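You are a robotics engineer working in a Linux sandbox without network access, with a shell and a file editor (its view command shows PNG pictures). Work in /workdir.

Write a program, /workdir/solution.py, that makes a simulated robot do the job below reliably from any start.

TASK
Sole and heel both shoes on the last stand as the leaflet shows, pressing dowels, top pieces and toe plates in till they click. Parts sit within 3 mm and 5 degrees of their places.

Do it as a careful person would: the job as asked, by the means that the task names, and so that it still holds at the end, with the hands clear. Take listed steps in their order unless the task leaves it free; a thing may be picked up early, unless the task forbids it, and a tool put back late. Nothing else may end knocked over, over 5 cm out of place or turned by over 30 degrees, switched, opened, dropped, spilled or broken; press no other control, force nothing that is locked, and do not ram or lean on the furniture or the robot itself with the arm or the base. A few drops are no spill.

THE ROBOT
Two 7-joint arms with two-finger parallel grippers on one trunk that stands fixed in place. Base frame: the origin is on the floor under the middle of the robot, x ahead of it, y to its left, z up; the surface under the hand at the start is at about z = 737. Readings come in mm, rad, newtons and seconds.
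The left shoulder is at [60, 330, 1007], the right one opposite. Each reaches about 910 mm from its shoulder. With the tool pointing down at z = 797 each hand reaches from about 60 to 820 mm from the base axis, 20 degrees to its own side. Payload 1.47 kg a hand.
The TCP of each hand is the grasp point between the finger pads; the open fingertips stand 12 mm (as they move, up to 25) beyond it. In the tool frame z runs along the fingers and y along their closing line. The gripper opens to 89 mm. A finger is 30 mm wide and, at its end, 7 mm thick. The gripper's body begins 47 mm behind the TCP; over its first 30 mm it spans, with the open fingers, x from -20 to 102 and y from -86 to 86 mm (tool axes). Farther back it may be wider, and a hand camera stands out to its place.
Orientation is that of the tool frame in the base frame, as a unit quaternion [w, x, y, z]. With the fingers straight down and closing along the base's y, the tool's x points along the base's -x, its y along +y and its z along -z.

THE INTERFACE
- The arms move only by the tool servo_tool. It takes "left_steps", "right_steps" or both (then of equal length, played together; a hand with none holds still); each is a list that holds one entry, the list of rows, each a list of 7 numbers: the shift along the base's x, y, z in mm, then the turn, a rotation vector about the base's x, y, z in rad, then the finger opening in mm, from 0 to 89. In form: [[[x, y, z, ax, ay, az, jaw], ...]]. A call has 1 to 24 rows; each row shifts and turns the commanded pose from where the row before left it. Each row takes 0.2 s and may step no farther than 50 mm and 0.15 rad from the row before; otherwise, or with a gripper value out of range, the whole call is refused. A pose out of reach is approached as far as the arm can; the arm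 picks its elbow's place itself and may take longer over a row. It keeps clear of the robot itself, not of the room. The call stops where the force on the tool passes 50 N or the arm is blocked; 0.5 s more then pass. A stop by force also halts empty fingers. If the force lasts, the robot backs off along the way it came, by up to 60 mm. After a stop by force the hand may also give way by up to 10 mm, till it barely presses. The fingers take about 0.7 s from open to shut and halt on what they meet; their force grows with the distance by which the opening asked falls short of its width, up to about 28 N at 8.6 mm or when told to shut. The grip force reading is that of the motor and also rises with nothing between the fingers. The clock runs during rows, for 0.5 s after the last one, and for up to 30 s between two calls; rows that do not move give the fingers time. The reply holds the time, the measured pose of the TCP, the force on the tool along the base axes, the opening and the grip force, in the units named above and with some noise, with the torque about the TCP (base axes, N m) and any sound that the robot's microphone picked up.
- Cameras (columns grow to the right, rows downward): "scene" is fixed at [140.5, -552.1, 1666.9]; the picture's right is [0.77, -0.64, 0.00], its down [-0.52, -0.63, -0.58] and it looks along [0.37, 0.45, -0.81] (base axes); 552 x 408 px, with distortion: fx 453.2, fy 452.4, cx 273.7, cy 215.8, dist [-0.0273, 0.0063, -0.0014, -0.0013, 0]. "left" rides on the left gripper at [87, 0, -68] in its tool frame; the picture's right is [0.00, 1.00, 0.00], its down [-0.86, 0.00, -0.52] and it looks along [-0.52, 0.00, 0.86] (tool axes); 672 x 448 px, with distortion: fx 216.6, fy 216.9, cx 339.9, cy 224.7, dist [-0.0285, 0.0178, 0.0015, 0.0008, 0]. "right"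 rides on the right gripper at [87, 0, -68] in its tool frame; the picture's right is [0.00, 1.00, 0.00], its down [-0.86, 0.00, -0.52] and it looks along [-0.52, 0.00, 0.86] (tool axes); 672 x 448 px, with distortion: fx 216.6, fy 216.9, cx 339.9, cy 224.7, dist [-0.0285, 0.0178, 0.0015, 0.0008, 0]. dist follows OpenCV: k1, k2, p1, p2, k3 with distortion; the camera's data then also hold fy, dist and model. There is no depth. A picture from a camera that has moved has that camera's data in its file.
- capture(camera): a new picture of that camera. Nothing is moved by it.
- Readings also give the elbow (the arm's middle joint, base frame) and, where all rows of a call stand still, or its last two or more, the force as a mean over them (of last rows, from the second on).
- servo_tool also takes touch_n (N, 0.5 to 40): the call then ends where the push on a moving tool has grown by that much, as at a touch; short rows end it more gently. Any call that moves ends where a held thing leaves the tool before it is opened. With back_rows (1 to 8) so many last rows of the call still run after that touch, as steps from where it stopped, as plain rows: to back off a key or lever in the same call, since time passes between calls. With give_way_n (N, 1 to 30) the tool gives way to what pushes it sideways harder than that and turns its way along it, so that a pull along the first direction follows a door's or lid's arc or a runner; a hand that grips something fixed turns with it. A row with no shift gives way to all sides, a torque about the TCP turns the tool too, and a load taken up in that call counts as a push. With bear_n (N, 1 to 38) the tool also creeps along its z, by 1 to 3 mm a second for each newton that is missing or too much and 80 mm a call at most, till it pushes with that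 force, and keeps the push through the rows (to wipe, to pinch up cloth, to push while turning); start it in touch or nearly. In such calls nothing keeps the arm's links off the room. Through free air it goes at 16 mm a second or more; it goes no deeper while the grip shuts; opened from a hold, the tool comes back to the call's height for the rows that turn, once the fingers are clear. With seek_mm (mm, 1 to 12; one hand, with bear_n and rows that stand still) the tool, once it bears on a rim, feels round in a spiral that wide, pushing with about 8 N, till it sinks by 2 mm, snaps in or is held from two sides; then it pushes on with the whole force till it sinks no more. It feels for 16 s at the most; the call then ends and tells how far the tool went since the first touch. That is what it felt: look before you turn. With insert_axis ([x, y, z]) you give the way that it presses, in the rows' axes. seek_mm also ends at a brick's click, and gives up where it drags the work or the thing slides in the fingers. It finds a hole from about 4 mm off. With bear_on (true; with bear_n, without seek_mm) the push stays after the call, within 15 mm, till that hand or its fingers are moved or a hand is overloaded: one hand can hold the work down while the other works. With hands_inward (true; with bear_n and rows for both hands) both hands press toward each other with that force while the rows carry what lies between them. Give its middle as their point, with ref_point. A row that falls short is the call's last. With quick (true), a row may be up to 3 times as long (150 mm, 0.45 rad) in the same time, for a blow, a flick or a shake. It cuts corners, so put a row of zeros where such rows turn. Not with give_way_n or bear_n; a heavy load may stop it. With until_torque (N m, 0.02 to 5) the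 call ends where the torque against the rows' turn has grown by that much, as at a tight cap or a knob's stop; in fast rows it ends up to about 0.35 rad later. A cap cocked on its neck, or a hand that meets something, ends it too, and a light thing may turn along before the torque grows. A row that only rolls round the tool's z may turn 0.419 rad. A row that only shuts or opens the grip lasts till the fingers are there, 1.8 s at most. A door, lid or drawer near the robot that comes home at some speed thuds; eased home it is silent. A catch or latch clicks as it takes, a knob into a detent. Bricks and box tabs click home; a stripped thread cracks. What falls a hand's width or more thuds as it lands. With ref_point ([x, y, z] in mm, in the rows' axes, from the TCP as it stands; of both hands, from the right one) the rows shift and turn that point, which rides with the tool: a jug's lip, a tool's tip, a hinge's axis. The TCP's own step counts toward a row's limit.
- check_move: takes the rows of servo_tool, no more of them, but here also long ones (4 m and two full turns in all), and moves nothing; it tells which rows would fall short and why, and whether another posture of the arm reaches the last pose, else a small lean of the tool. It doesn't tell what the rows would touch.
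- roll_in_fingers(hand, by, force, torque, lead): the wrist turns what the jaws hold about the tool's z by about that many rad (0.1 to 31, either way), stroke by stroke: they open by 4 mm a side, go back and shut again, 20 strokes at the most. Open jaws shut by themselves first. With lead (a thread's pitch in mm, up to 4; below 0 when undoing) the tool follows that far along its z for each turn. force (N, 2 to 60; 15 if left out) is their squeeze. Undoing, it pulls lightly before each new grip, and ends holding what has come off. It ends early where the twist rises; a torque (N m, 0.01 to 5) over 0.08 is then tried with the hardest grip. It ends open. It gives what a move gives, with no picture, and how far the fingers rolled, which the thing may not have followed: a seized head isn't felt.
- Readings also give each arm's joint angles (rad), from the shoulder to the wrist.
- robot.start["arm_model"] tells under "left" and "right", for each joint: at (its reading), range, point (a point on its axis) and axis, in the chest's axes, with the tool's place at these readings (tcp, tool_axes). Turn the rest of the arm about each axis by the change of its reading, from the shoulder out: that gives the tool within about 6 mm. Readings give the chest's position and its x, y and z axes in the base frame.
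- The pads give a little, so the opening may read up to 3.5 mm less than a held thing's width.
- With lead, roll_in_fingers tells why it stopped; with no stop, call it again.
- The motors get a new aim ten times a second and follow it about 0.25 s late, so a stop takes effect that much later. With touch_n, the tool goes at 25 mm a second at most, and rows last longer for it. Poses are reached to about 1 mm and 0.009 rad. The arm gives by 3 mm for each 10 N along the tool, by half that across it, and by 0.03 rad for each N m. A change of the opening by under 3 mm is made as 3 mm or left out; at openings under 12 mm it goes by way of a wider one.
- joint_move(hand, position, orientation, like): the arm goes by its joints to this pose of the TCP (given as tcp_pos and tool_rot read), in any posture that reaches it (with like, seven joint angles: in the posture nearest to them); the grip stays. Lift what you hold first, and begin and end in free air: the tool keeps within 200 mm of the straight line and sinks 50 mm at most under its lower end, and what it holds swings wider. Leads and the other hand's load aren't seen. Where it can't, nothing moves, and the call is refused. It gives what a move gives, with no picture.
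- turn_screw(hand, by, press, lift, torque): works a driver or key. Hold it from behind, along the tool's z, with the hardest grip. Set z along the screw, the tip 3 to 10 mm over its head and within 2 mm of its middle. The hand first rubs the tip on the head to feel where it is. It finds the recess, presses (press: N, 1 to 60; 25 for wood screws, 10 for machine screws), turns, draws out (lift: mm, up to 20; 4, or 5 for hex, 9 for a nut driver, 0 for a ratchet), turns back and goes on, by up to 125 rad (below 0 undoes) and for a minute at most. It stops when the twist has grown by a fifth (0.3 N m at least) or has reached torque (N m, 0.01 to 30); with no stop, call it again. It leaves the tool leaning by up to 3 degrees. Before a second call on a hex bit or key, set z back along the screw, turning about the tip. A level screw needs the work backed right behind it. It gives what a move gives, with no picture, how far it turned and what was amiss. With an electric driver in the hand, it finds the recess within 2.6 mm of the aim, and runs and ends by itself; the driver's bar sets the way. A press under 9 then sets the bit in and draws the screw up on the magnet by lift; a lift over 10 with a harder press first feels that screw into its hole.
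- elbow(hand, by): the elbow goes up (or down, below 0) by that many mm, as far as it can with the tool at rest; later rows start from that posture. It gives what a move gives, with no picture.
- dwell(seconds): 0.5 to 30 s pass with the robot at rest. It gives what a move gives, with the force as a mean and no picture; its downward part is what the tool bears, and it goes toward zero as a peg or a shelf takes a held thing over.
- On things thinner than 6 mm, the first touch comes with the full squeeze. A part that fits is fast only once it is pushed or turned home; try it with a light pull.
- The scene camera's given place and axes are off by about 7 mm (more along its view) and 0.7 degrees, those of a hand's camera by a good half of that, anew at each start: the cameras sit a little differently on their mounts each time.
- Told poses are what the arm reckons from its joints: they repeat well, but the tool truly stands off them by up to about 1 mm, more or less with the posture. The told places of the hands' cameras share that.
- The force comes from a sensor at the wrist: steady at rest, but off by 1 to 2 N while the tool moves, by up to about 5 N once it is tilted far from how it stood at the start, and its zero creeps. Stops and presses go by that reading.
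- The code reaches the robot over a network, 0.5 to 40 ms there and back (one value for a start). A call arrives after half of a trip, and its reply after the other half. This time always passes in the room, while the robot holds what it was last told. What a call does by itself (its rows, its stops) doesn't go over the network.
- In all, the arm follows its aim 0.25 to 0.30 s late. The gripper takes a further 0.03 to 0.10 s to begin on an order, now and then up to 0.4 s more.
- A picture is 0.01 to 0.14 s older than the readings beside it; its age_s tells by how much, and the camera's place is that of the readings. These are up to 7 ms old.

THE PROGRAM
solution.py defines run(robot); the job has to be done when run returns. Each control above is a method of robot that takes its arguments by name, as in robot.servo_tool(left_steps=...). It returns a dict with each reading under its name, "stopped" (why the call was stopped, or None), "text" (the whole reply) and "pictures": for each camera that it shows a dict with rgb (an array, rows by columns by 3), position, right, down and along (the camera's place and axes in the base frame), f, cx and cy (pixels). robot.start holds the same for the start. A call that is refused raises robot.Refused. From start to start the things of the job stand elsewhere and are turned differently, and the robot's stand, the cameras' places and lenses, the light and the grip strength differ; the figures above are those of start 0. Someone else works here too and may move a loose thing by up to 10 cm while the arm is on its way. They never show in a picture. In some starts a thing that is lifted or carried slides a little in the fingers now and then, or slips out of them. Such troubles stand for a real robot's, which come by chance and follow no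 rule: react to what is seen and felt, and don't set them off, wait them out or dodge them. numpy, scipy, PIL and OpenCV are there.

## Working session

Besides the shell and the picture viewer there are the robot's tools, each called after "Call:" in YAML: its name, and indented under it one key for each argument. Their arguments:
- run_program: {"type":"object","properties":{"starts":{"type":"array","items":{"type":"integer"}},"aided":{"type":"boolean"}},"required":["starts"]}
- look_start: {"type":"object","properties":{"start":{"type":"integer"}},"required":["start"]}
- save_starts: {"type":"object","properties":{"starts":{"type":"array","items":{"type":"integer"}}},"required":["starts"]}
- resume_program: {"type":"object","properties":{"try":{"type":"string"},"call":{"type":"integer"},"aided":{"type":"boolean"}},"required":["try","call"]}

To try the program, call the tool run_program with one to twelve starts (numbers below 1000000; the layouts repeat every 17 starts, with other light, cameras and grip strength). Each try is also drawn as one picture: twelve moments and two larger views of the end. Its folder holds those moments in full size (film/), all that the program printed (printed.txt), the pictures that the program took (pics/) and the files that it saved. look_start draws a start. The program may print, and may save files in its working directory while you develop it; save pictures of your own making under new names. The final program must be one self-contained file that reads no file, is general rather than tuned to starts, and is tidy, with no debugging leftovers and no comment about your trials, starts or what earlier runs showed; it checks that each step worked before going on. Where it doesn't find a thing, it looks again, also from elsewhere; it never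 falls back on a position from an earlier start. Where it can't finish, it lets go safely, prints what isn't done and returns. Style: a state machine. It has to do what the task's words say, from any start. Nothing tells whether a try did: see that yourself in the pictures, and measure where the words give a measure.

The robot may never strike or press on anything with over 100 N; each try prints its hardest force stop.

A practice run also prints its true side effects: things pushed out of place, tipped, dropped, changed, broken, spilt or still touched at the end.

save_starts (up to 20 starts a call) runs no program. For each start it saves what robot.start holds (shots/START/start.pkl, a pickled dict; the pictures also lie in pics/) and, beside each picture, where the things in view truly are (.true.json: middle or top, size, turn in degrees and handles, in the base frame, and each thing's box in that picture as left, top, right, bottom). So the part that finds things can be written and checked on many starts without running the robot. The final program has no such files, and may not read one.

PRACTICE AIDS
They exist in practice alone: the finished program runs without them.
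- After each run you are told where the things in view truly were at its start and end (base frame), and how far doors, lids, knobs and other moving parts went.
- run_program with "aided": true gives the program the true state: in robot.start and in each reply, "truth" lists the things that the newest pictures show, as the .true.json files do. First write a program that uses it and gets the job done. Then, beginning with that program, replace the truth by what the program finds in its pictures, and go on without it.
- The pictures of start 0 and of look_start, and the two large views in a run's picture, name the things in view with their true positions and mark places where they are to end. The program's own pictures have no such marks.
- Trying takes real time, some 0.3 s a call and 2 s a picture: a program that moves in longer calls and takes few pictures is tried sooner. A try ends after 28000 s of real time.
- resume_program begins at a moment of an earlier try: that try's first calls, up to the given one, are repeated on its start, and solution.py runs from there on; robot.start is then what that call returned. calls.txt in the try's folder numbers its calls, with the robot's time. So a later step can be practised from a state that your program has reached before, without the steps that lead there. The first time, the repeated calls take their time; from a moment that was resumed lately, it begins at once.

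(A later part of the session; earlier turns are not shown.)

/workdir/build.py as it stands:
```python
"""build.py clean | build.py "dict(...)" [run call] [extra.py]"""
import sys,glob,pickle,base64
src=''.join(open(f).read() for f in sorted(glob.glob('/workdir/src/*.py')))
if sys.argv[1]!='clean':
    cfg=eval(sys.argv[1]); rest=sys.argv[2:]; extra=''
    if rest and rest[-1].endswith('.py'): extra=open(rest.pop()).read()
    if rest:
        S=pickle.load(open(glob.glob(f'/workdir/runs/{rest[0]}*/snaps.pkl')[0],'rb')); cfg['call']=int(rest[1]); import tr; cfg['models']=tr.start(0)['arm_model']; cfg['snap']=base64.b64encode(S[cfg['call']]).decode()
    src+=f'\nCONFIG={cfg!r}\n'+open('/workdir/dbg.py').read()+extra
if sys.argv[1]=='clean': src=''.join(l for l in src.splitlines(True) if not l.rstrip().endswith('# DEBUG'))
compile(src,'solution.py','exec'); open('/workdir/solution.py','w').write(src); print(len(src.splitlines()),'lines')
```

```bash
cd /workdir && rm -rf src_v15 && cp -r src src_v15 && diff -r src_v14 src_v15; python3 build.py "dict(cap=1300)"
```

```text
diff -r src_v14/c_vision.py src_v15/c_vision.py
5a6
> BRIGHT_BENCH = 120.0                      # where the bench shows brighter than this, pale things burn out
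23c24,29
<     off = (tone - np.float32(colour.middle)) / np.float32(colour.spread)
---
>     """How like a colour the tones are; their fourth value is how much warmth may have been burnt out."""
>     off = tone[..., :3] - np.float32(colour.middle)
>     lost = np.clip(-off[..., 0], 0, tone[..., 3])
>     off[..., 0] += lost
>     off[..., 1] -= np.clip(off[..., 1], -lost / 2, lost)
>     off /= np.float32(colour.spread)
59c65,67
<         self.tone = tone_of(cv2.GaussianBlur(self.rgb, (0, 0), 0.7)) - grey
---
>         smooth = cv2.GaussianBlur(self.rgb, (0, 0), 0.7)
>         overexposure = np.clip(grey[2] + grey[0] / 2 - np.log(BRIGHT_BENCH), 0, 0.38)
>         self.tone = np.dstack([tone_of(smooth) - grey, np.float32(overexposure * (smooth[..., 0] > 240))])
120c128
<         colour = Colour(np.median(tones[own], 0), np.array(colour.spread) * [1, 1, 0.8])
---
>         colour = Colour(np.median(tones[own, :3], 0), np.array(colour.spread) * [1, 1, 0.8])
diff -r src_v14/f_job.py src_v15/f_job.py
197c197,198
<         takes = takes_by(shape.grips, arms, part)
---
>         takes, makeshifts = takes_by(shape.grips, arms, part), []
>         ball, heel = self.shoe @ frame(160, 0, RISE + 5 * self.soled), self.shoe @ frame(16, 0, 32)
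206d206
<             ball, heel = self.shoe @ frame(160, 0, RISE + 5 * self.soled), self.shoe @ frame(16, 0, 32)
225a226,228
>         foot = np.r_[part.centre[:2], apply(part.pose, shape.cloud)[:, 2].min()]
>         toppling = [ball @ frame(yaw=yaw) @ shifted(part.pose, -foot) for yaw in range(0, 360, 45)]
>         yield 480, "set down", ways_to_hold(makeshifts, part, obstacles, toppling)
386c389
<         """Look at the part from beside its grip and from just over it."""
---
>         """Look at the part from beside its grip (after setbacks, from its open side) and from just over it."""
389,391c392,394
<         if beside is None:
<             views = self.scan(part.centre, 170, open_side(part.centre, obstacles)) or [self.look()]
<         else:
---
>         thorough = beside is None or len(self.failures) > 1
>         views = self.scan(part.centre, 170, open_side(part.centre, obstacles)) if thorough else []
>         if not views and beside is not None:
393c396
<             views = [arm.look(obstacles)]
---
>         views = views or [arm.look(obstacles)]
2461 lines
```

Call:
run_program:
  starts: [143,145,146,147,148,149,150,151,152,153,154,155]

```text
start 143: the program ran to its end; ended at 1134 s after 557 calls; force stops 0; side effects: none; picture: runs/074_start143/film.png
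truly, at the start (base frame, mm): steel shank middle [382.0, -426.0, 750.0], turned 0.0 degrees; cork filler middle [449.0, -363.0, 750.0], turned 0.0 degrees; leather sole middle [446.0, -176.0, 758.0], turned 0.0 degrees; dark heel lift middle [346.0, -276.0, 751.0], turned 0.0 degrees; pale heel lift middle [546.0, -275.0, 751.0], turned 0.0 degrees; dark heel lift middle [446.0, -276.0, 751.0], turned 0.0 degrees; steel shank middle [454.0, 428.0, 750.0], turned -4.0 degrees; cork filler middle [517.0, 361.0, 750.0], turned -4.0 degrees; leather sole middle [502.0, 174.0, 758.0], turned -4.0 degrees; dark heel lift middle [408.0, 281.0, 751.0], turned -4.0 degrees; pale heel lift middle [607.0, 268.0, 751.0], turned -4.0 degrees; dark heel lift middle [508.0, 274.0, 751.0], turned -4.0 degrees; heel dowel middle [475.0, -424.0, 759.0], turned 0.0 degrees; heel dowel middle [520.0, -423.0, 759.0], turned 0.0 degrees; rubber top piece middle [346.0, -364.0, 752.0], turned 0.0 degrees; toe plate middle [608.0, -221.0, 738.0], turned 23.0 degrees
truly, at the end (base frame, mm): leather sole middle [461.0, -47.0, 864.0], turned 3.0 degrees; dark heel lift middle [373.0, -51.0, 874.0], turned 2.0 degrees; pale heel lift middle [373.0, -51.0, 868.0], turned 2.0 degrees; dark heel lift middle [373.0, -51.0, 862.0], turned 3.0 degrees; leather sole middle [455.0, 73.0, 864.0], turned 2.0 degrees; dark heel lift middle [367.0, 69.0, 874.0], turned 2.0 degrees; pale heel lift middle [367.0, 69.0, 868.0], turned 2.0 degrees; dark heel lift middle [367.0, 69.0, 862.0], turned 2.0 degrees; rubber top piece middle [373.0, -51.0, 882.0], turned 2.0 degrees; toe plate middle [569.0, -46.0, 870.0], turned 2.0 degrees; rubber top piece middle [367.0, 69.0, 882.0], turned 3.0 degrees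; toe plate middle [563.0, 82.0, 870.0], turned 3.0 degrees; wax tin middle [352.0, -608.0, 743.0], turned -87.0 degrees; parts board middle [447.0, -284.0, 746.0], turned -90.0 degrees; parts board middle [509.0, 282.0, 746.0], turned -94.0 degrees; cream jar middle [396.0, -686.0, 754.0], turned -87.0 degrees

start 145: the program ran to its end; ended at 1160 s after 578 calls; force stops 2, the hardest at 55 N; side effects: none; picture: runs/074_start145/film.png
truly, at the start (base frame, mm): steel shank middle [457.0, -362.0, 768.0], turned -7.0 degrees; cork filler middle [532.0, -308.0, 768.0], turned -7.0 degrees; leather sole middle [553.0, -122.0, 776.0], turned -7.0 degrees; dark heel lift middle [440.0, -209.0, 769.0], turned -7.0 degrees; pale heel lift middle [638.0, -234.0, 769.0], turned -7.0 degrees; dark heel lift middle [539.0, -221.0, 769.0], turned -7.0 degrees; steel shank middle [675.0, 456.0, 768.0], turned -23.0 degrees; cork filler middle [712.0, 372.0, 768.0], turned -23.0 degrees; leather sole middle [637.0, 201.0, 776.0], turned -23.0 degrees; dark heel lift middle [583.0, 332.0, 769.0], turned -23.0 degrees; pale heel lift middle [767.0, 254.0, 769.0], turned -23.0 degrees; dark heel lift middle [675.0, 293.0, 769.0], turned -23.0 degrees; heel dowel middle [549.0, -372.0, 777.0], turned -7.0 degrees; heel dowel middle [594.0, -377.0, 777.0], turned -7.0 degrees; rubber top piece middle [429.0, -296.0, 770.0], turned -7.0 degrees; toe plate middle [546.0, -466.0, 756.0], turned -5.0 degrees
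truly, at the end (base frame, mm): leather sole middle [570.0, -17.0, 882.0], turned -5.0 degrees; dark heel lift middle [483.0, -10.0, 880.0], turned -5.0 degrees; pale heel lift middle [483.0, -10.0, 886.0], turned -4.0 degrees; dark heel lift middle [483.0, -10.0, 892.0], turned -4.0 degrees; leather sole middle [580.0, 103.0, 882.0], turned -5.0 degrees; dark heel lift middle [493.0, 110.0, 892.0], turned -5.0 degrees; pale heel lift middle [493.0, 110.0, 886.0], turned -5.0 degrees; dark heel lift middle [492.0, 111.0, 880.0], turned -5.0 degrees; rubber top piece middle [483.0, -10.0, 900.0], turned -4.0 degrees; toe plate middle [678.0, -29.0, 888.0], turned -4.0 degrees; rubber top piece middle [492.0, 110.0, 900.0], turned -5.0 degrees; toe plate middle [689.0, 98.0, 888.0], turned -6.0 degrees; wax tin middle [391.0, -559.0, 761.0], turned -95.0 degrees; cream jar middle [425.0, -642.0, 772.0], turned -95.0 degrees; dauber middle [370.0, -693.0, 787.0], turned -95.0 degrees; parts board middle [539.0, -229.0, 764.0], turned -97.0 degrees

start 146: the program ran to its end; ended at 1226 s after 622 calls; force stops 1, the hardest at 55 N; side effects: none; picture: runs/074_start146/film.png
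truly, at the start (base frame, mm): steel shank middle [585.0, -346.0, 767.0], turned 6.0 degrees; cork filler middle [646.0, -276.0, 767.0], turned 6.0 degrees; leather sole middle [625.0, -90.0, 775.0], turned 6.0 degrees; dark heel lift middle [534.0, -200.0, 768.0], turned 6.0 degrees; pale heel lift middle [733.0, -180.0, 768.0], turned 6.0 degrees; dark heel lift middle [634.0, -190.0, 768.0], turned 6.0 degrees; steel shank middle [531.0, 525.0, 767.0], turned 14.0 degrees; cork filler middle [612.0, 480.0, 767.0], turned 14.0 degrees; leather sole middle [656.0, 298.0, 775.0], turned 14.0 degrees; dark heel lift middle [533.0, 371.0, 768.0], turned 14.0 degrees; pale heel lift middle [727.0, 420.0, 768.0], turned 14.0 degrees; dark heel lift middle [630.0, 395.0, 768.0], turned 14.0 degrees; heel dowel middle [677.0, -335.0, 776.0], turned 6.0 degrees; heel dowel middle [722.0, -330.0, 776.0], turned 6.0 degrees; rubber top piece middle [543.0, -288.0, 770.0], turned 6.0 degrees; toe plate middle [633.0, -398.0, 755.0], turned -17.0 degrees
truly, at the end (base frame, mm): leather sole middle [634.0, 29.0, 881.0], turned 5.0 degrees; dark heel lift middle [547.0, 21.0, 891.0], turned 5.0 degrees; pale heel lift middle [546.0, 21.0, 885.0], turned 5.0 degrees; dark heel lift middle [546.0, 21.0, 879.0], turned 5.0 degrees; leather sole middle [624.0, 148.0, 881.0], turned 5.0 degrees; dark heel lift middle [536.0, 141.0, 879.0], turned 5.0 degrees; pale heel lift middle [536.0, 141.0, 885.0], turned 5.0 degrees; dark heel lift middle [536.0, 141.0, 891.0], turned 5.0 degrees; rubber top piece middle [546.0, 21.0, 899.0], turned 5.0 degrees; toe plate middle [742.0, 34.0, 887.0], turned 5.0 degrees; rubber top piece middle [536.0, 141.0, 899.0], turned 5.0 degrees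; toe plate middle [731.0, 161.0, 887.0], turned 5.0 degrees; wax tin middle [546.0, -536.0, 761.0], turned -85.0 degrees; parts board middle [629.0, 403.0, 764.0], turned -76.0 degrees; dauber middle [547.0, -671.0, 786.0], turned -85.0 degrees

start 147: the program ran to its end; ended at 1265 s after 643 calls; force stops 1, the hardest at 50 N; side effects: none; picture: runs/074_start147/film.png
truly, at the start (base frame, mm): steel shank middle [347.0, -461.0, 760.0], turned -2.0 degrees; cork filler middle [416.0, -400.0, 760.0], turned -2.0 degrees; leather sole middle [419.0, -213.0, 768.0], turned -2.0 degrees; dark heel lift middle [315.0, -310.0, 761.0], turned -2.0 degrees; pale heel lift middle [515.0, -316.0, 761.0], turned -2.0 degrees; dark heel lift middle [415.0, -313.0, 761.0], turned -2.0 degrees; steel shank middle [537.0, 383.0, 760.0], turned -11.0 degrees; cork filler middle [591.0, 309.0, 760.0], turned -11.0 degrees; leather sole middle [553.0, 126.0, 768.0], turned -11.0 degrees; dark heel lift middle [473.0, 243.0, 761.0], turned -11.0 degrees; pale heel lift middle [669.0, 205.0, 761.0], turned -11.0 degrees; dark heel lift middle [571.0, 224.0, 761.0], turned -11.0 degrees; heel dowel middle [439.0, -462.0, 769.0], turned -2.0 degrees; heel dowel middle [484.0, -463.0, 769.0], turned -2.0 degrees; rubber top piece middle [312.0, -398.0, 762.0], turned -2.0 degrees; toe plate middle [580.0, -249.0, 748.0], turned 140.0 degrees
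truly, at the end (base frame, mm): leather sole middle [440.0, -93.0, 874.0], turned -3.0 degrees; dark heel lift middle [352.0, -88.0, 884.0], turned -3.0 degrees; pale heel lift middle [352.0, -88.0, 878.0], turned -3.0 degrees; dark heel lift middle [352.0, -88.0, 872.0], turned -3.0 degrees; leather sole middle [446.0, 27.0, 874.0], turned -3.0 degrees; dark heel lift middle [358.0, 32.0, 872.0], turned -3.0 degrees; pale heel lift middle [358.0, 32.0, 878.0], turned -3.0 degrees; dark heel lift middle [359.0, 32.0, 884.0], turned -3.0 degrees; rubber top piece middle [351.0, -88.0, 892.0], turned -4.0 degrees; toe plate middle [547.0, -104.0, 880.0], turned -4.0 degrees; rubber top piece middle [358.0, 32.0, 892.0], turned -3.0 degrees; toe plate middle [555.0, 24.0, 880.0], turned -3.0 degrees; parts board middle [416.0, -321.0, 757.0], turned -92.0 degrees; wax tin middle [272.0, -639.0, 754.0], turned -93.0 degrees; cream jar middle [307.0, -722.0, 764.0], turned -93.0 degrees; leaflet middle [711.0, -384.0, 873.0], turned -95.0 degrees

start 148: the program ran to its end; ended at 1367 s after 619 calls; force stops 0; side effects: none; picture: runs/074_start148/film.png
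truly, at the start (base frame, mm): steel shank middle [358.0, -574.0, 761.0], turned -2.0 degrees; cork filler middle [428.0, -514.0, 762.0], turned -2.0 degrees; leather sole middle [434.0, -327.0, 770.0], turned -2.0 degrees; dark heel lift middle [328.0, -423.0, 763.0], turned -2.0 degrees; pale heel lift middle [528.0, -431.0, 763.0], turned -2.0 degrees; dark heel lift middle [428.0, -427.0, 763.0], turned -2.0 degrees; steel shank middle [474.0, 323.0, 761.0], turned -6.0 degrees; cork filler middle [534.0, 253.0, 762.0], turned -6.0 degrees; leather sole middle [512.0, 68.0, 770.0], turned -6.0 degrees; dark heel lift middle [422.0, 178.0, 763.0], turned -6.0 degrees; pale heel lift middle [621.0, 157.0, 763.0], turned -6.0 degrees; dark heel lift middle [521.0, 168.0, 763.0], turned -6.0 degrees; heel dowel middle [451.0, -576.0, 771.0], turned -2.0 degrees; heel dowel middle [496.0, -578.0, 771.0], turned -2.0 degrees; rubber top piece middle [325.0, -511.0, 764.0], turned -2.0 degrees; toe plate middle [474.0, -635.0, 750.0], turned -30.0 degrees
truly, at the end (base frame, mm): leather sole middle [479.0, -179.0, 876.0], turned -4.0 degrees; dark heel lift middle [391.0, -173.0, 886.0], turned -3.0 degrees; pale heel lift middle [391.0, -173.0, 880.0], turned -4.0 degrees; dark heel lift middle [391.0, -173.0, 874.0], turned -4.0 degrees; leather sole middle [486.0, -60.0, 876.0], turned -3.0 degrees; dark heel lift middle [399.0, -54.0, 886.0], turned -3.0 degrees; pale heel lift middle [399.0, -54.0, 880.0], turned -3.0 degrees; dark heel lift middle [399.0, -54.0, 874.0], turned -4.0 degrees; rubber top piece middle [391.0, -173.0, 893.0], turned -4.0 degrees; toe plate middle [587.0, -190.0, 882.0], turned -3.0 degrees; rubber top piece middle [399.0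, -53.0, 893.0], turned -4.0 degrees; toe plate middle [595.0, -62.0, 882.0], turned -3.0 degrees; parts board middle [429.0, -435.0, 758.0], turned -92.0 degrees; leaflet middle [722.0, -445.0, 874.0], turned -100.0 degrees; wax tin middle [308.0, -724.0, 755.0], turned -94.0 degrees; parts board middle [523.0, 175.0, 758.0], turned -96.0 degrees

start 149: the program ran to its end; ended at 1192 s after 586 calls; force stops 2, the hardest at 61 N; side effects: none; picture: runs/074_start149/film.png
truly, at the start (base frame, mm): steel shank middle [462.0, -400.0, 763.0], turned 2.0 degrees; cork filler middle [527.0, -334.0, 763.0], turned 2.0 degrees; leather sole middle [517.0, -147.0, 771.0], turned 2.0 degrees; dark heel lift middle [420.0, -251.0, 764.0], turned 2.0 degrees; pale heel lift middle [620.0, -244.0, 764.0], turned 2.0 degrees; dark heel lift middle [520.0, -247.0, 764.0], turned 2.0 degrees; steel shank middle [475.0, 431.0, 763.0], turned -1.0 degrees; cork filler middle [542.0, 367.0, 763.0], turned -1.0 degrees; leather sole middle [536.0, 180.0, 771.0], turned -1.0 degrees; dark heel lift middle [436.0, 282.0, 764.0], turned -1.0 degrees; pale heel lift middle [636.0, 278.0, 764.0], turned -1.0 degrees; dark heel lift middle [536.0, 280.0, 764.0], turned -1.0 degrees; heel dowel middle [554.0, -394.0, 772.0], turned 2.0 degrees; heel dowel middle [599.0, -392.0, 772.0], turned 2.0 degrees; rubber top piece middle [423.0, -339.0, 766.0], turned 2.0 degrees; toe plate middle [567.0, -466.0, 751.0], turned 97.0 degrees
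truly, at the end (base frame, mm): leather sole middle [534.0, -42.0, 878.0], turned 1.0 degrees; dark heel lift middle [446.0, -43.0, 888.0], turned 0.0 degrees; pale heel lift middle [446.0, -43.0, 882.0], turned 0.0 degrees; dark heel lift middle [446.0, -43.0, 876.0], turned 0.0 degrees; leather sole middle [533.0, 78.0, 878.0], turned 0.0 degrees; dark heel lift middle [445.0, 78.0, 888.0], turned 1.0 degrees; pale heel lift middle [445.0, 78.0, 882.0], turned 0.0 degrees; dark heel lift middle [445.0, 78.0, 876.0], turned 0.0 degrees; rubber top piece middle [446.0, -43.0, 895.0], turned 2.0 degrees; toe plate middle [643.0, -45.0, 884.0], turned -1.0 degrees; rubber top piece middle [445.0, 77.0, 895.0], turned 1.0 degrees; toe plate middle [642.0, 83.0, 884.0], turned 1.0 degrees; wax tin middle [404.0, -598.0, 757.0], turned -89.0 degrees; parts board middle [538.0, 288.0, 760.0], turned -91.0 degrees; cream jar middle [445.0, -678.0, 767.0], turned -89.0 degrees; parts board middle [521.0, -255.0, 760.0], turned -88.0 degrees

start 150: the program ran to its end; ended at 1250 s after 607 calls; force stops 2, the hardest at 59 N; side effects: none; picture: runs/074_start150/film.png
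truly, at the start (base frame, mm): steel shank middle [493.0, -388.0, 752.0], turned -6.0 degrees; cork filler middle [567.0, -333.0, 752.0], turned -6.0 degrees; leather sole middle [502.0, -145.0, 755.0], turned -2.0 degrees; dark heel lift middle [473.0, -235.0, 753.0], turned -6.0 degrees; pale heel lift middle [672.0, -257.0, 753.0], turned -6.0 degrees; dark heel lift middle [573.0, -246.0, 753.0], turned -6.0 degrees; steel shank middle [550.0, 473.0, 752.0], turned -8.0 degrees; cork filler middle [607.0, 401.0, 752.0], turned -8.0 degrees; leather sole middle [578.0, 216.0, 760.0], turned -8.0 degrees; dark heel lift middle [492.0, 330.0, 753.0], turned -8.0 degrees; pale heel lift middle [690.0, 301.0, 753.0], turned -8.0 degrees; dark heel lift middle [591.0, 315.0, 753.0], turned -8.0 degrees; heel dowel middle [585.0, -396.0, 761.0], turned -6.0 degrees; heel dowel middle [630.0, -401.0, 761.0], turned -6.0 degrees; rubber top piece middle [464.0, -323.0, 755.0], turned -6.0 degrees; toe plate middle [557.0, -454.0, 740.0], turned -11.0 degrees
truly, at the end (base frame, mm): leather sole middle [582.0, -19.0, 866.0], turned -6.0 degrees; dark heel lift middle [495.0, -11.0, 876.0], turned -6.0 degrees; pale heel lift middle [495.0, -10.0, 870.0], turned -6.0 degrees; dark heel lift middle [494.0, -11.0, 864.0], turned -6.0 degrees; leather sole middle [594.0, 100.0, 866.0], turned -6.0 degrees; dark heel lift middle [507.0, 109.0, 876.0], turned -6.0 degrees; pale heel lift middle [506.0, 109.0, 870.0], turned -6.0 degrees; dark heel lift middle [506.0, 109.0, 864.0], turned -6.0 degrees; rubber top piece middle [494.0, -10.0, 884.0], turned -6.0 degrees; toe plate middle [690.0, -34.0, 872.0], turned -6.0 degrees; rubber top piece middle [506.0, 109.0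, 884.0], turned -8.0 degrees; toe plate middle [702.0, 93.0, 872.0], turned -5.0 degrees; wax tin middle [392.0, -558.0, 746.0], turned -96.0 degrees; cream jar middle [424.0, -641.0, 756.0], turned -96.0 degrees; dauber middle [368.0, -691.0, 771.0], turned -96.0 degrees; parts board middle [594.0, 323.0, 749.0], turned -98.0 degrees

start 151: the program ran to its end; ended at 1141 s after 555 calls; force stops 0; side effects: none; picture: runs/074_start151/film.png
truly, at the start (base frame, mm): steel shank middle [401.0, -321.0, 761.0], turned 0.0 degrees; cork filler middle [469.0, -258.0, 761.0], turned 0.0 degrees; leather sole middle [468.0, -71.0, 769.0], turned 0.0 degrees; dark heel lift middle [366.0, -170.0, 762.0], turned 0.0 degrees; pale heel lift middle [566.0, -172.0, 762.0], turned 0.0 degrees; dark heel lift middle [466.0, -171.0, 762.0], turned 0.0 degrees; steel shank middle [458.0, 524.0, 761.0], turned 0.0 degrees; cork filler middle [526.0, 461.0, 761.0], turned 0.0 degrees; leather sole middle [525.0, 274.0, 769.0], turned 0.0 degrees; dark heel lift middle [423.0, 374.0, 762.0], turned 0.0 degrees; pale heel lift middle [623.0, 375.0, 762.0], turned 0.0 degrees; dark heel lift middle [523.0, 374.0, 762.0], turned 0.0 degrees; heel dowel middle [494.0, -319.0, 770.0], turned 0.0 degrees; heel dowel middle [539.0, -320.0, 770.0], turned 0.0 degrees; rubber top piece middle [366.0, -258.0, 764.0], turned 0.0 degrees; toe plate middle [286.0, -101.0, 749.0], turned -155.0 degrees
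truly, at the end (base frame, mm): leather sole middle [478.0, 36.0, 875.0], turned 0.0 degrees; dark heel lift middle [390.0, 36.0, 885.0], turned 0.0 degrees; pale heel lift middle [390.0, 36.0, 879.0], turned 0.0 degrees; dark heel lift middle [390.0, 36.0, 873.0], turned 0.0 degrees; leather sole middle [479.0, 155.0, 875.0], turned 0.0 degrees; dark heel lift middle [391.0, 156.0, 885.0], turned 0.0 degrees; pale heel lift middle [391.0, 156.0, 879.0], turned 0.0 degrees; dark heel lift middle [391.0, 156.0, 873.0], turned 0.0 degrees; rubber top piece middle [389.0, 36.0, 893.0], turned 1.0 degrees; toe plate middle [586.0, 30.0, 881.0], turned 0.0 degrees; rubber top piece middle [390.0, 156.0, 893.0], turned 0.0 degrees; toe plate middle [587.0, 158.0, 881.0], turned -1.0 degrees; wax tin middle [338.0, -519.0, 755.0], turned -90.0 degrees; cream jar middle [378.0, -599.0, 765.0], turned -90.0 degrees; parts board middle [524.0, 382.0, 758.0], turned -90.0 degrees; dauber middle [327.0, -654.0, 780.0], turned -90.0 degrees

start 152: the program ran to its end; ended at 1212 s after 605 calls; force stops 1, the hardest at 56 N; side effects: none; picture: runs/074_start152/film.png
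truly, at the start (base frame, mm): steel shank middle [377.0, -506.0, 752.0], turned -1.0 degrees; cork filler middle [446.0, -445.0, 752.0], turned -1.0 degrees; leather sole middle [448.0, -258.0, 761.0], turned -1.0 degrees; dark heel lift middle [345.0, -356.0, 754.0], turned -1.0 degrees; pale heel lift middle [545.0, -361.0, 754.0], turned -1.0 degrees; dark heel lift middle [445.0, -358.0, 754.0], turned -1.0 degrees; steel shank middle [484.0, 384.0, 752.0], turned -12.0 degrees; cork filler middle [537.0, 309.0, 752.0], turned -12.0 degrees; leather sole middle [628.0, -34.0, 738.0], turned -16.0 degrees; dark heel lift middle [419.0, 245.0, 754.0], turned -12.0 degrees; pale heel lift middle [615.0, 205.0, 754.0], turned -12.0 degrees; dark heel lift middle [517.0, 225.0, 754.0], turned -12.0 degrees; heel dowel middle [470.0, -507.0, 762.0], turned -1.0 degrees; heel dowel middle [515.0, -508.0, 762.0], turned -1.0 degrees; rubber top piece middle [343.0, -444.0, 755.0], turned -1.0 degrees; toe plate middle [329.0, -582.0, 741.0], turned -113.0 degrees
truly, at the end (base frame, mm): leather sole middle [447.0, -142.0, 867.0], turned 0.0 degrees; dark heel lift middle [359.0, -141.0, 877.0], turned -1.0 degrees; pale heel lift middle [359.0, -141.0, 871.0], turned -1.0 degrees; dark heel lift middle [360.0, -141.0, 865.0], turned 0.0 degrees; leather sole middle [449.0, -22.0, 867.0], turned -1.0 degrees; dark heel lift middle [361.0, -21.0, 877.0], turned 0.0 degrees; pale heel lift middle [361.0, -22.0, 871.0], turned 0.0 degrees; dark heel lift middle [361.0, -21.0, 865.0], turned -1.0 degrees; rubber top piece middle [359.0, -141.0, 884.0], turned 0.0 degrees; toe plate middle [556.0, -148.0, 873.0], turned 0.0 degrees; rubber top piece middle [361.0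, -21.0, 884.0], turned -1.0 degrees; toe plate middle [557.0, -20.0, 873.0], turned -1.0 degrees; parts board middle [446.0, -366.0, 749.0], turned -91.0 degrees; wax tin middle [306.0, -696.0, 746.0], turned -91.0 degrees; parts board middle [519.0, 232.0, 749.0], turned -102.0 degrees; leaflet middle [721.0, -409.0, 865.0], turned -91.0 degrees

start 153: the program ran to its end; ended at 1257 s after 611 calls; force stops 1, the hardest at 56 N; side effects: none; picture: runs/074_start153/film.png
truly, at the start (base frame, mm): steel shank middle [380.0, -387.0, 757.0], turned -3.0 degrees; cork filler middle [451.0, -328.0, 757.0], turned -3.0 degrees; leather sole middle [459.0, -141.0, 765.0], turned -3.0 degrees; dark heel lift middle [352.0, -235.0, 758.0], turned -3.0 degrees; pale heel lift middle [552.0, -246.0, 758.0], turned -3.0 degrees; dark heel lift middle [452.0, -241.0, 758.0], turned -3.0 degrees; steel shank middle [492.0, 453.0, 757.0], turned -5.0 degrees; cork filler middle [554.0, 384.0, 757.0], turned -5.0 degrees; leather sole middle [708.0, 156.0, 757.0], turned 176.0 degrees; dark heel lift middle [442.0, 307.0, 758.0], turned -5.0 degrees; pale heel lift middle [641.0, 288.0, 758.0], turned -5.0 degrees; dark heel lift middle [542.0, 298.0, 758.0], turned -5.0 degrees; heel dowel middle [472.0, -390.0, 766.0], turned -3.0 degrees; heel dowel middle [517.0, -393.0, 766.0], turned -3.0 degrees; rubber top piece middle [347.0, -323.0, 759.0], turned -3.0 degrees; toe plate middle [605.0, -420.0, 742.0], turned -34.0 degrees
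truly, at the end (base frame, mm): leather sole middle [495.0, -26.0, 871.0], turned -4.0 degrees; dark heel lift middle [407.0, -20.0, 881.0], turned -4.0 degrees; pale heel lift middle [407.0, -20.0, 875.0], turned -4.0 degrees; dark heel lift middle [407.0, -20.0, 869.0], turned -4.0 degrees; leather sole middle [503.0, 94.0, 871.0], turned -4.0 degrees; dark heel lift middle [416.0, 100.0, 881.0], turned -4.0 degrees; pale heel lift middle [416.0, 100.0, 875.0], turned -4.0 degrees; dark heel lift middle [416.0, 100.0, 869.0], turned -4.0 degrees; rubber top piece middle [407.0, -20.0, 889.0], turned -4.0 degrees; toe plate middle [603.0, -38.0, 877.0], turned -4.0 degrees; rubber top piece middle [415.0, 100.0, 889.0], turned -4.0 degrees; toe plate middle [612.0, 90.0, 877.0], turned -4.0 degrees; wax tin middle [322.0, -570.0, 750.0], turned -94.0 degrees; cream jar middle [356.0, -653.0, 761.0], turned -94.0 degrees; parts board middle [453.0, -249.0, 753.0], turned -93.0 degrees; parts board middle [544.0, 306.0, 753.0], turned -95.0 degrees

start 154: the program ran to its end; ended at 1400 s after 631 calls; force stops 0; side effects: none; picture: runs/074_start154/film.png
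truly, at the start (base frame, mm): steel shank middle [345.0, -327.0, 752.0], turned 2.0 degrees; cork filler middle [410.0, -261.0, 752.0], turned 2.0 degrees; leather sole middle [402.0, -75.0, 760.0], turned 2.0 degrees; dark heel lift middle [304.0, -178.0, 753.0], turned 2.0 degrees; pale heel lift middle [504.0, -172.0, 753.0], turned 2.0 degrees; dark heel lift middle [404.0, -175.0, 753.0], turned 2.0 degrees; steel shank middle [390.0, 509.0, 752.0], turned 4.0 degrees; cork filler middle [461.0, 451.0, 752.0], turned 4.0 degrees; leather sole middle [668.0, 162.0, 737.0], turned 52.0 degrees; dark heel lift middle [364.0, 357.0, 753.0], turned 4.0 degrees; pale heel lift middle [563.0, 371.0, 753.0], turned 4.0 degrees; dark heel lift middle [464.0, 364.0, 753.0], turned 4.0 degrees; heel dowel middle [437.0, -322.0, 761.0], turned 2.0 degrees; heel dowel middle [482.0, -320.0, 761.0], turned 2.0 degrees; rubber top piece middle [307.0, -266.0, 754.0], turned 2.0 degrees; toe plate middle [361.0, -417.0, 740.0], turned -152.0 degrees
truly, at the end (base frame, mm): leather sole middle [422.0, 26.0, 866.0], turned 3.0 degrees; dark heel lift middle [334.0, 22.0, 876.0], turned 2.0 degrees; pale heel lift middle [334.0, 22.0, 870.0], turned 2.0 degrees; dark heel lift middle [334.0, 22.0, 864.0], turned 3.0 degrees; leather sole middle [416.0, 146.0, 866.0], turned 3.0 degrees; dark heel lift middle [328.0, 142.0, 876.0], turned 3.0 degrees; pale heel lift middle [328.0, 142.0, 870.0], turned 3.0 degrees; dark heel lift middle [328.0, 142.0, 864.0], turned 3.0 degrees; rubber top piece middle [334.0, 22.0, 884.0], turned 3.0 degrees; toe plate middle [530.0, 28.0, 872.0], turned 4.0 degrees; rubber top piece middle [328.0, 142.0, 884.0], turned 4.0 degrees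; toe plate middle [524.0, 156.0, 872.0], turned 2.0 degrees; wax tin middle [315.0, -534.0, 745.0], turned -87.0 degrees; parts board middle [464.0, 372.0, 748.0], turned -86.0 degrees; cream jar middle [359.0, -612.0, 756.0], turned -87.0 degrees; dauber middle [312.0, -670.0, 771.0], turned -87.0 degrees

start 155: the program ran to its end; ended at 1425 s after 650 calls; force stops 0; side effects: none; picture: runs/074_start155/film.png
truly, at the start (base frame, mm): steel shank middle [447.0, -523.0, 763.0], turned 8.0 degrees; cork filler middle [505.0, -451.0, 763.0], turned 8.0 degrees; leather sole middle [477.0, -266.0, 771.0], turned 8.0 degrees; dark heel lift middle [390.0, -379.0, 764.0], turned 8.0 degrees; pale heel lift middle [588.0, -351.0, 764.0], turned 8.0 degrees; dark heel lift middle [489.0, -365.0, 764.0], turned 8.0 degrees; steel shank middle [416.0, 408.0, 763.0], turned 10.0 degrees; cork filler middle [493.0, 358.0, 763.0], turned 10.0 degrees; leather sole middle [524.0, 174.0, 771.0], turned 10.0 degrees; dark heel lift middle [406.0, 254.0, 764.0], turned 10.0 degrees; pale heel lift middle [603.0, 289.0, 764.0], turned 10.0 degrees; dark heel lift middle [505.0, 272.0, 764.0], turned 10.0 degrees; heel dowel middle [538.0, -508.0, 772.0], turned 8.0 degrees; heel dowel middle [583.0, -502.0, 772.0], turned 8.0 degrees; rubber top piece middle [403.0, -466.0, 766.0], turned 8.0 degrees; toe plate middle [633.0, -524.0, 749.0], turned -65.0 degrees
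truly, at the end (base frame, mm): leather sole middle [501.0, -103.0, 878.0], turned 2.0 degrees; dark heel lift middle [414.0, -106.0, 888.0], turned 1.0 degrees; pale heel lift middle [413.0, -106.0, 882.0], turned 1.0 degrees; dark heel lift middle [413.0, -106.0, 876.0], turned 2.0 degrees; leather sole middle [498.0, 17.0, 878.0], turned 2.0 degrees; dark heel lift middle [410.0, 14.0, 888.0], turned 2.0 degrees; pale heel lift middle [410.0, 14.0, 882.0], turned 2.0 degrees; dark heel lift middle [410.0, 14.0, 876.0], turned 2.0 degrees; rubber top piece middle [413.0, -106.0, 895.0], turned 2.0 degrees; toe plate middle [610.0, -105.0, 884.0], turned 1.0 degrees; rubber top piece middle [410.0, 14.0, 895.0], turned 0.0 degrees; toe plate middle [606.0, 23.0, 884.0], turned 2.0 degrees; parts board middle [492.0, -373.0, 760.0], turned -82.0 degrees; parts board middle [505.0, 280.0, 760.0], turned -80.0 degrees; wax tin middle [382.0, -662.0, 757.0], turned -88.0 degrees; cream jar middle [424.0, -741.0, 767.0], turned -88.0 degrees
```

```bash
cd /workdir; ./ds.py 074 420 -a | grep '^#\|!' | cut -c1-200 | tr '\n' ';'; echo; grep -l "Not done\|Traceback" runs/074_*/log.txt; python3 build.py clean && cp solution.py clean_v15.py && python3 unused.py; awk 'length>120' solution.py | wc -l; grep -n -i "DEBUG\|truth\|imwrite\|open(\|start [0-9]\|trial" solution.py; head -24 solution.py
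```

```text
# 074_start143;# 074_start145;# 074_start146;  3 cork filler R #132 !badly;  18 toe plate R #505 !askew;# 074_start147;  12 pale lift L #354 !SLIP S;  19 toe plate L #573 !notthere S via-set S;# 074_start148;  7 dowel L #216 !SLIP S !notthere S via-set S;# 074_start149;# 074_start150;  12 pale lift L #352 !SLIP S;# 074_start151;# 074_start152;  1 shank L #65 !SLIP S;  13 pale lift R #375 !SLIP S;  19 toe plate L #557 !notthere S;# 074_start153;  18 toe plate R #470 !askew;  19 toe plate L #521 !notthere S via-set S via-set S;# 074_start154;  19 toe plate L #496 !SLIP S11 !notround via-set S;# 074_start155;  19 toe plate L #506 !notthere S !notplace S via-set S via-set S;
2323 lines
0
"""Sole and heel the two shoes on the last stand, step by step as the leaflet shows.

Each hand first calibrates its camera on the shoes and surveys its half of the bench.  A state
machine then takes every part through find, plan, approach, grasp, carry, align, insert, release,
inspect and press; a state whose check fails raises a Setback, which leads to recover.  Parts are
found by fitting their outlines to colour edges in the hand cameras' pictures.
Lengths are in mm, angles in degrees, poses are 4 x 4 matrices in the base frame.
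"""
import contextlib
import copy
import functools
import itertools
from collections import namedtuple

import cv2
import numpy as np
from scipy.interpolate import PchipInterpolator
from scipy.optimize import minimize
from scipy.spatial.transform import Rotation

# ---------------------------------------------------------------- poses

UP = np.array([0.0, 0.0, 1.0])
inverse = np.linalg.inv
```

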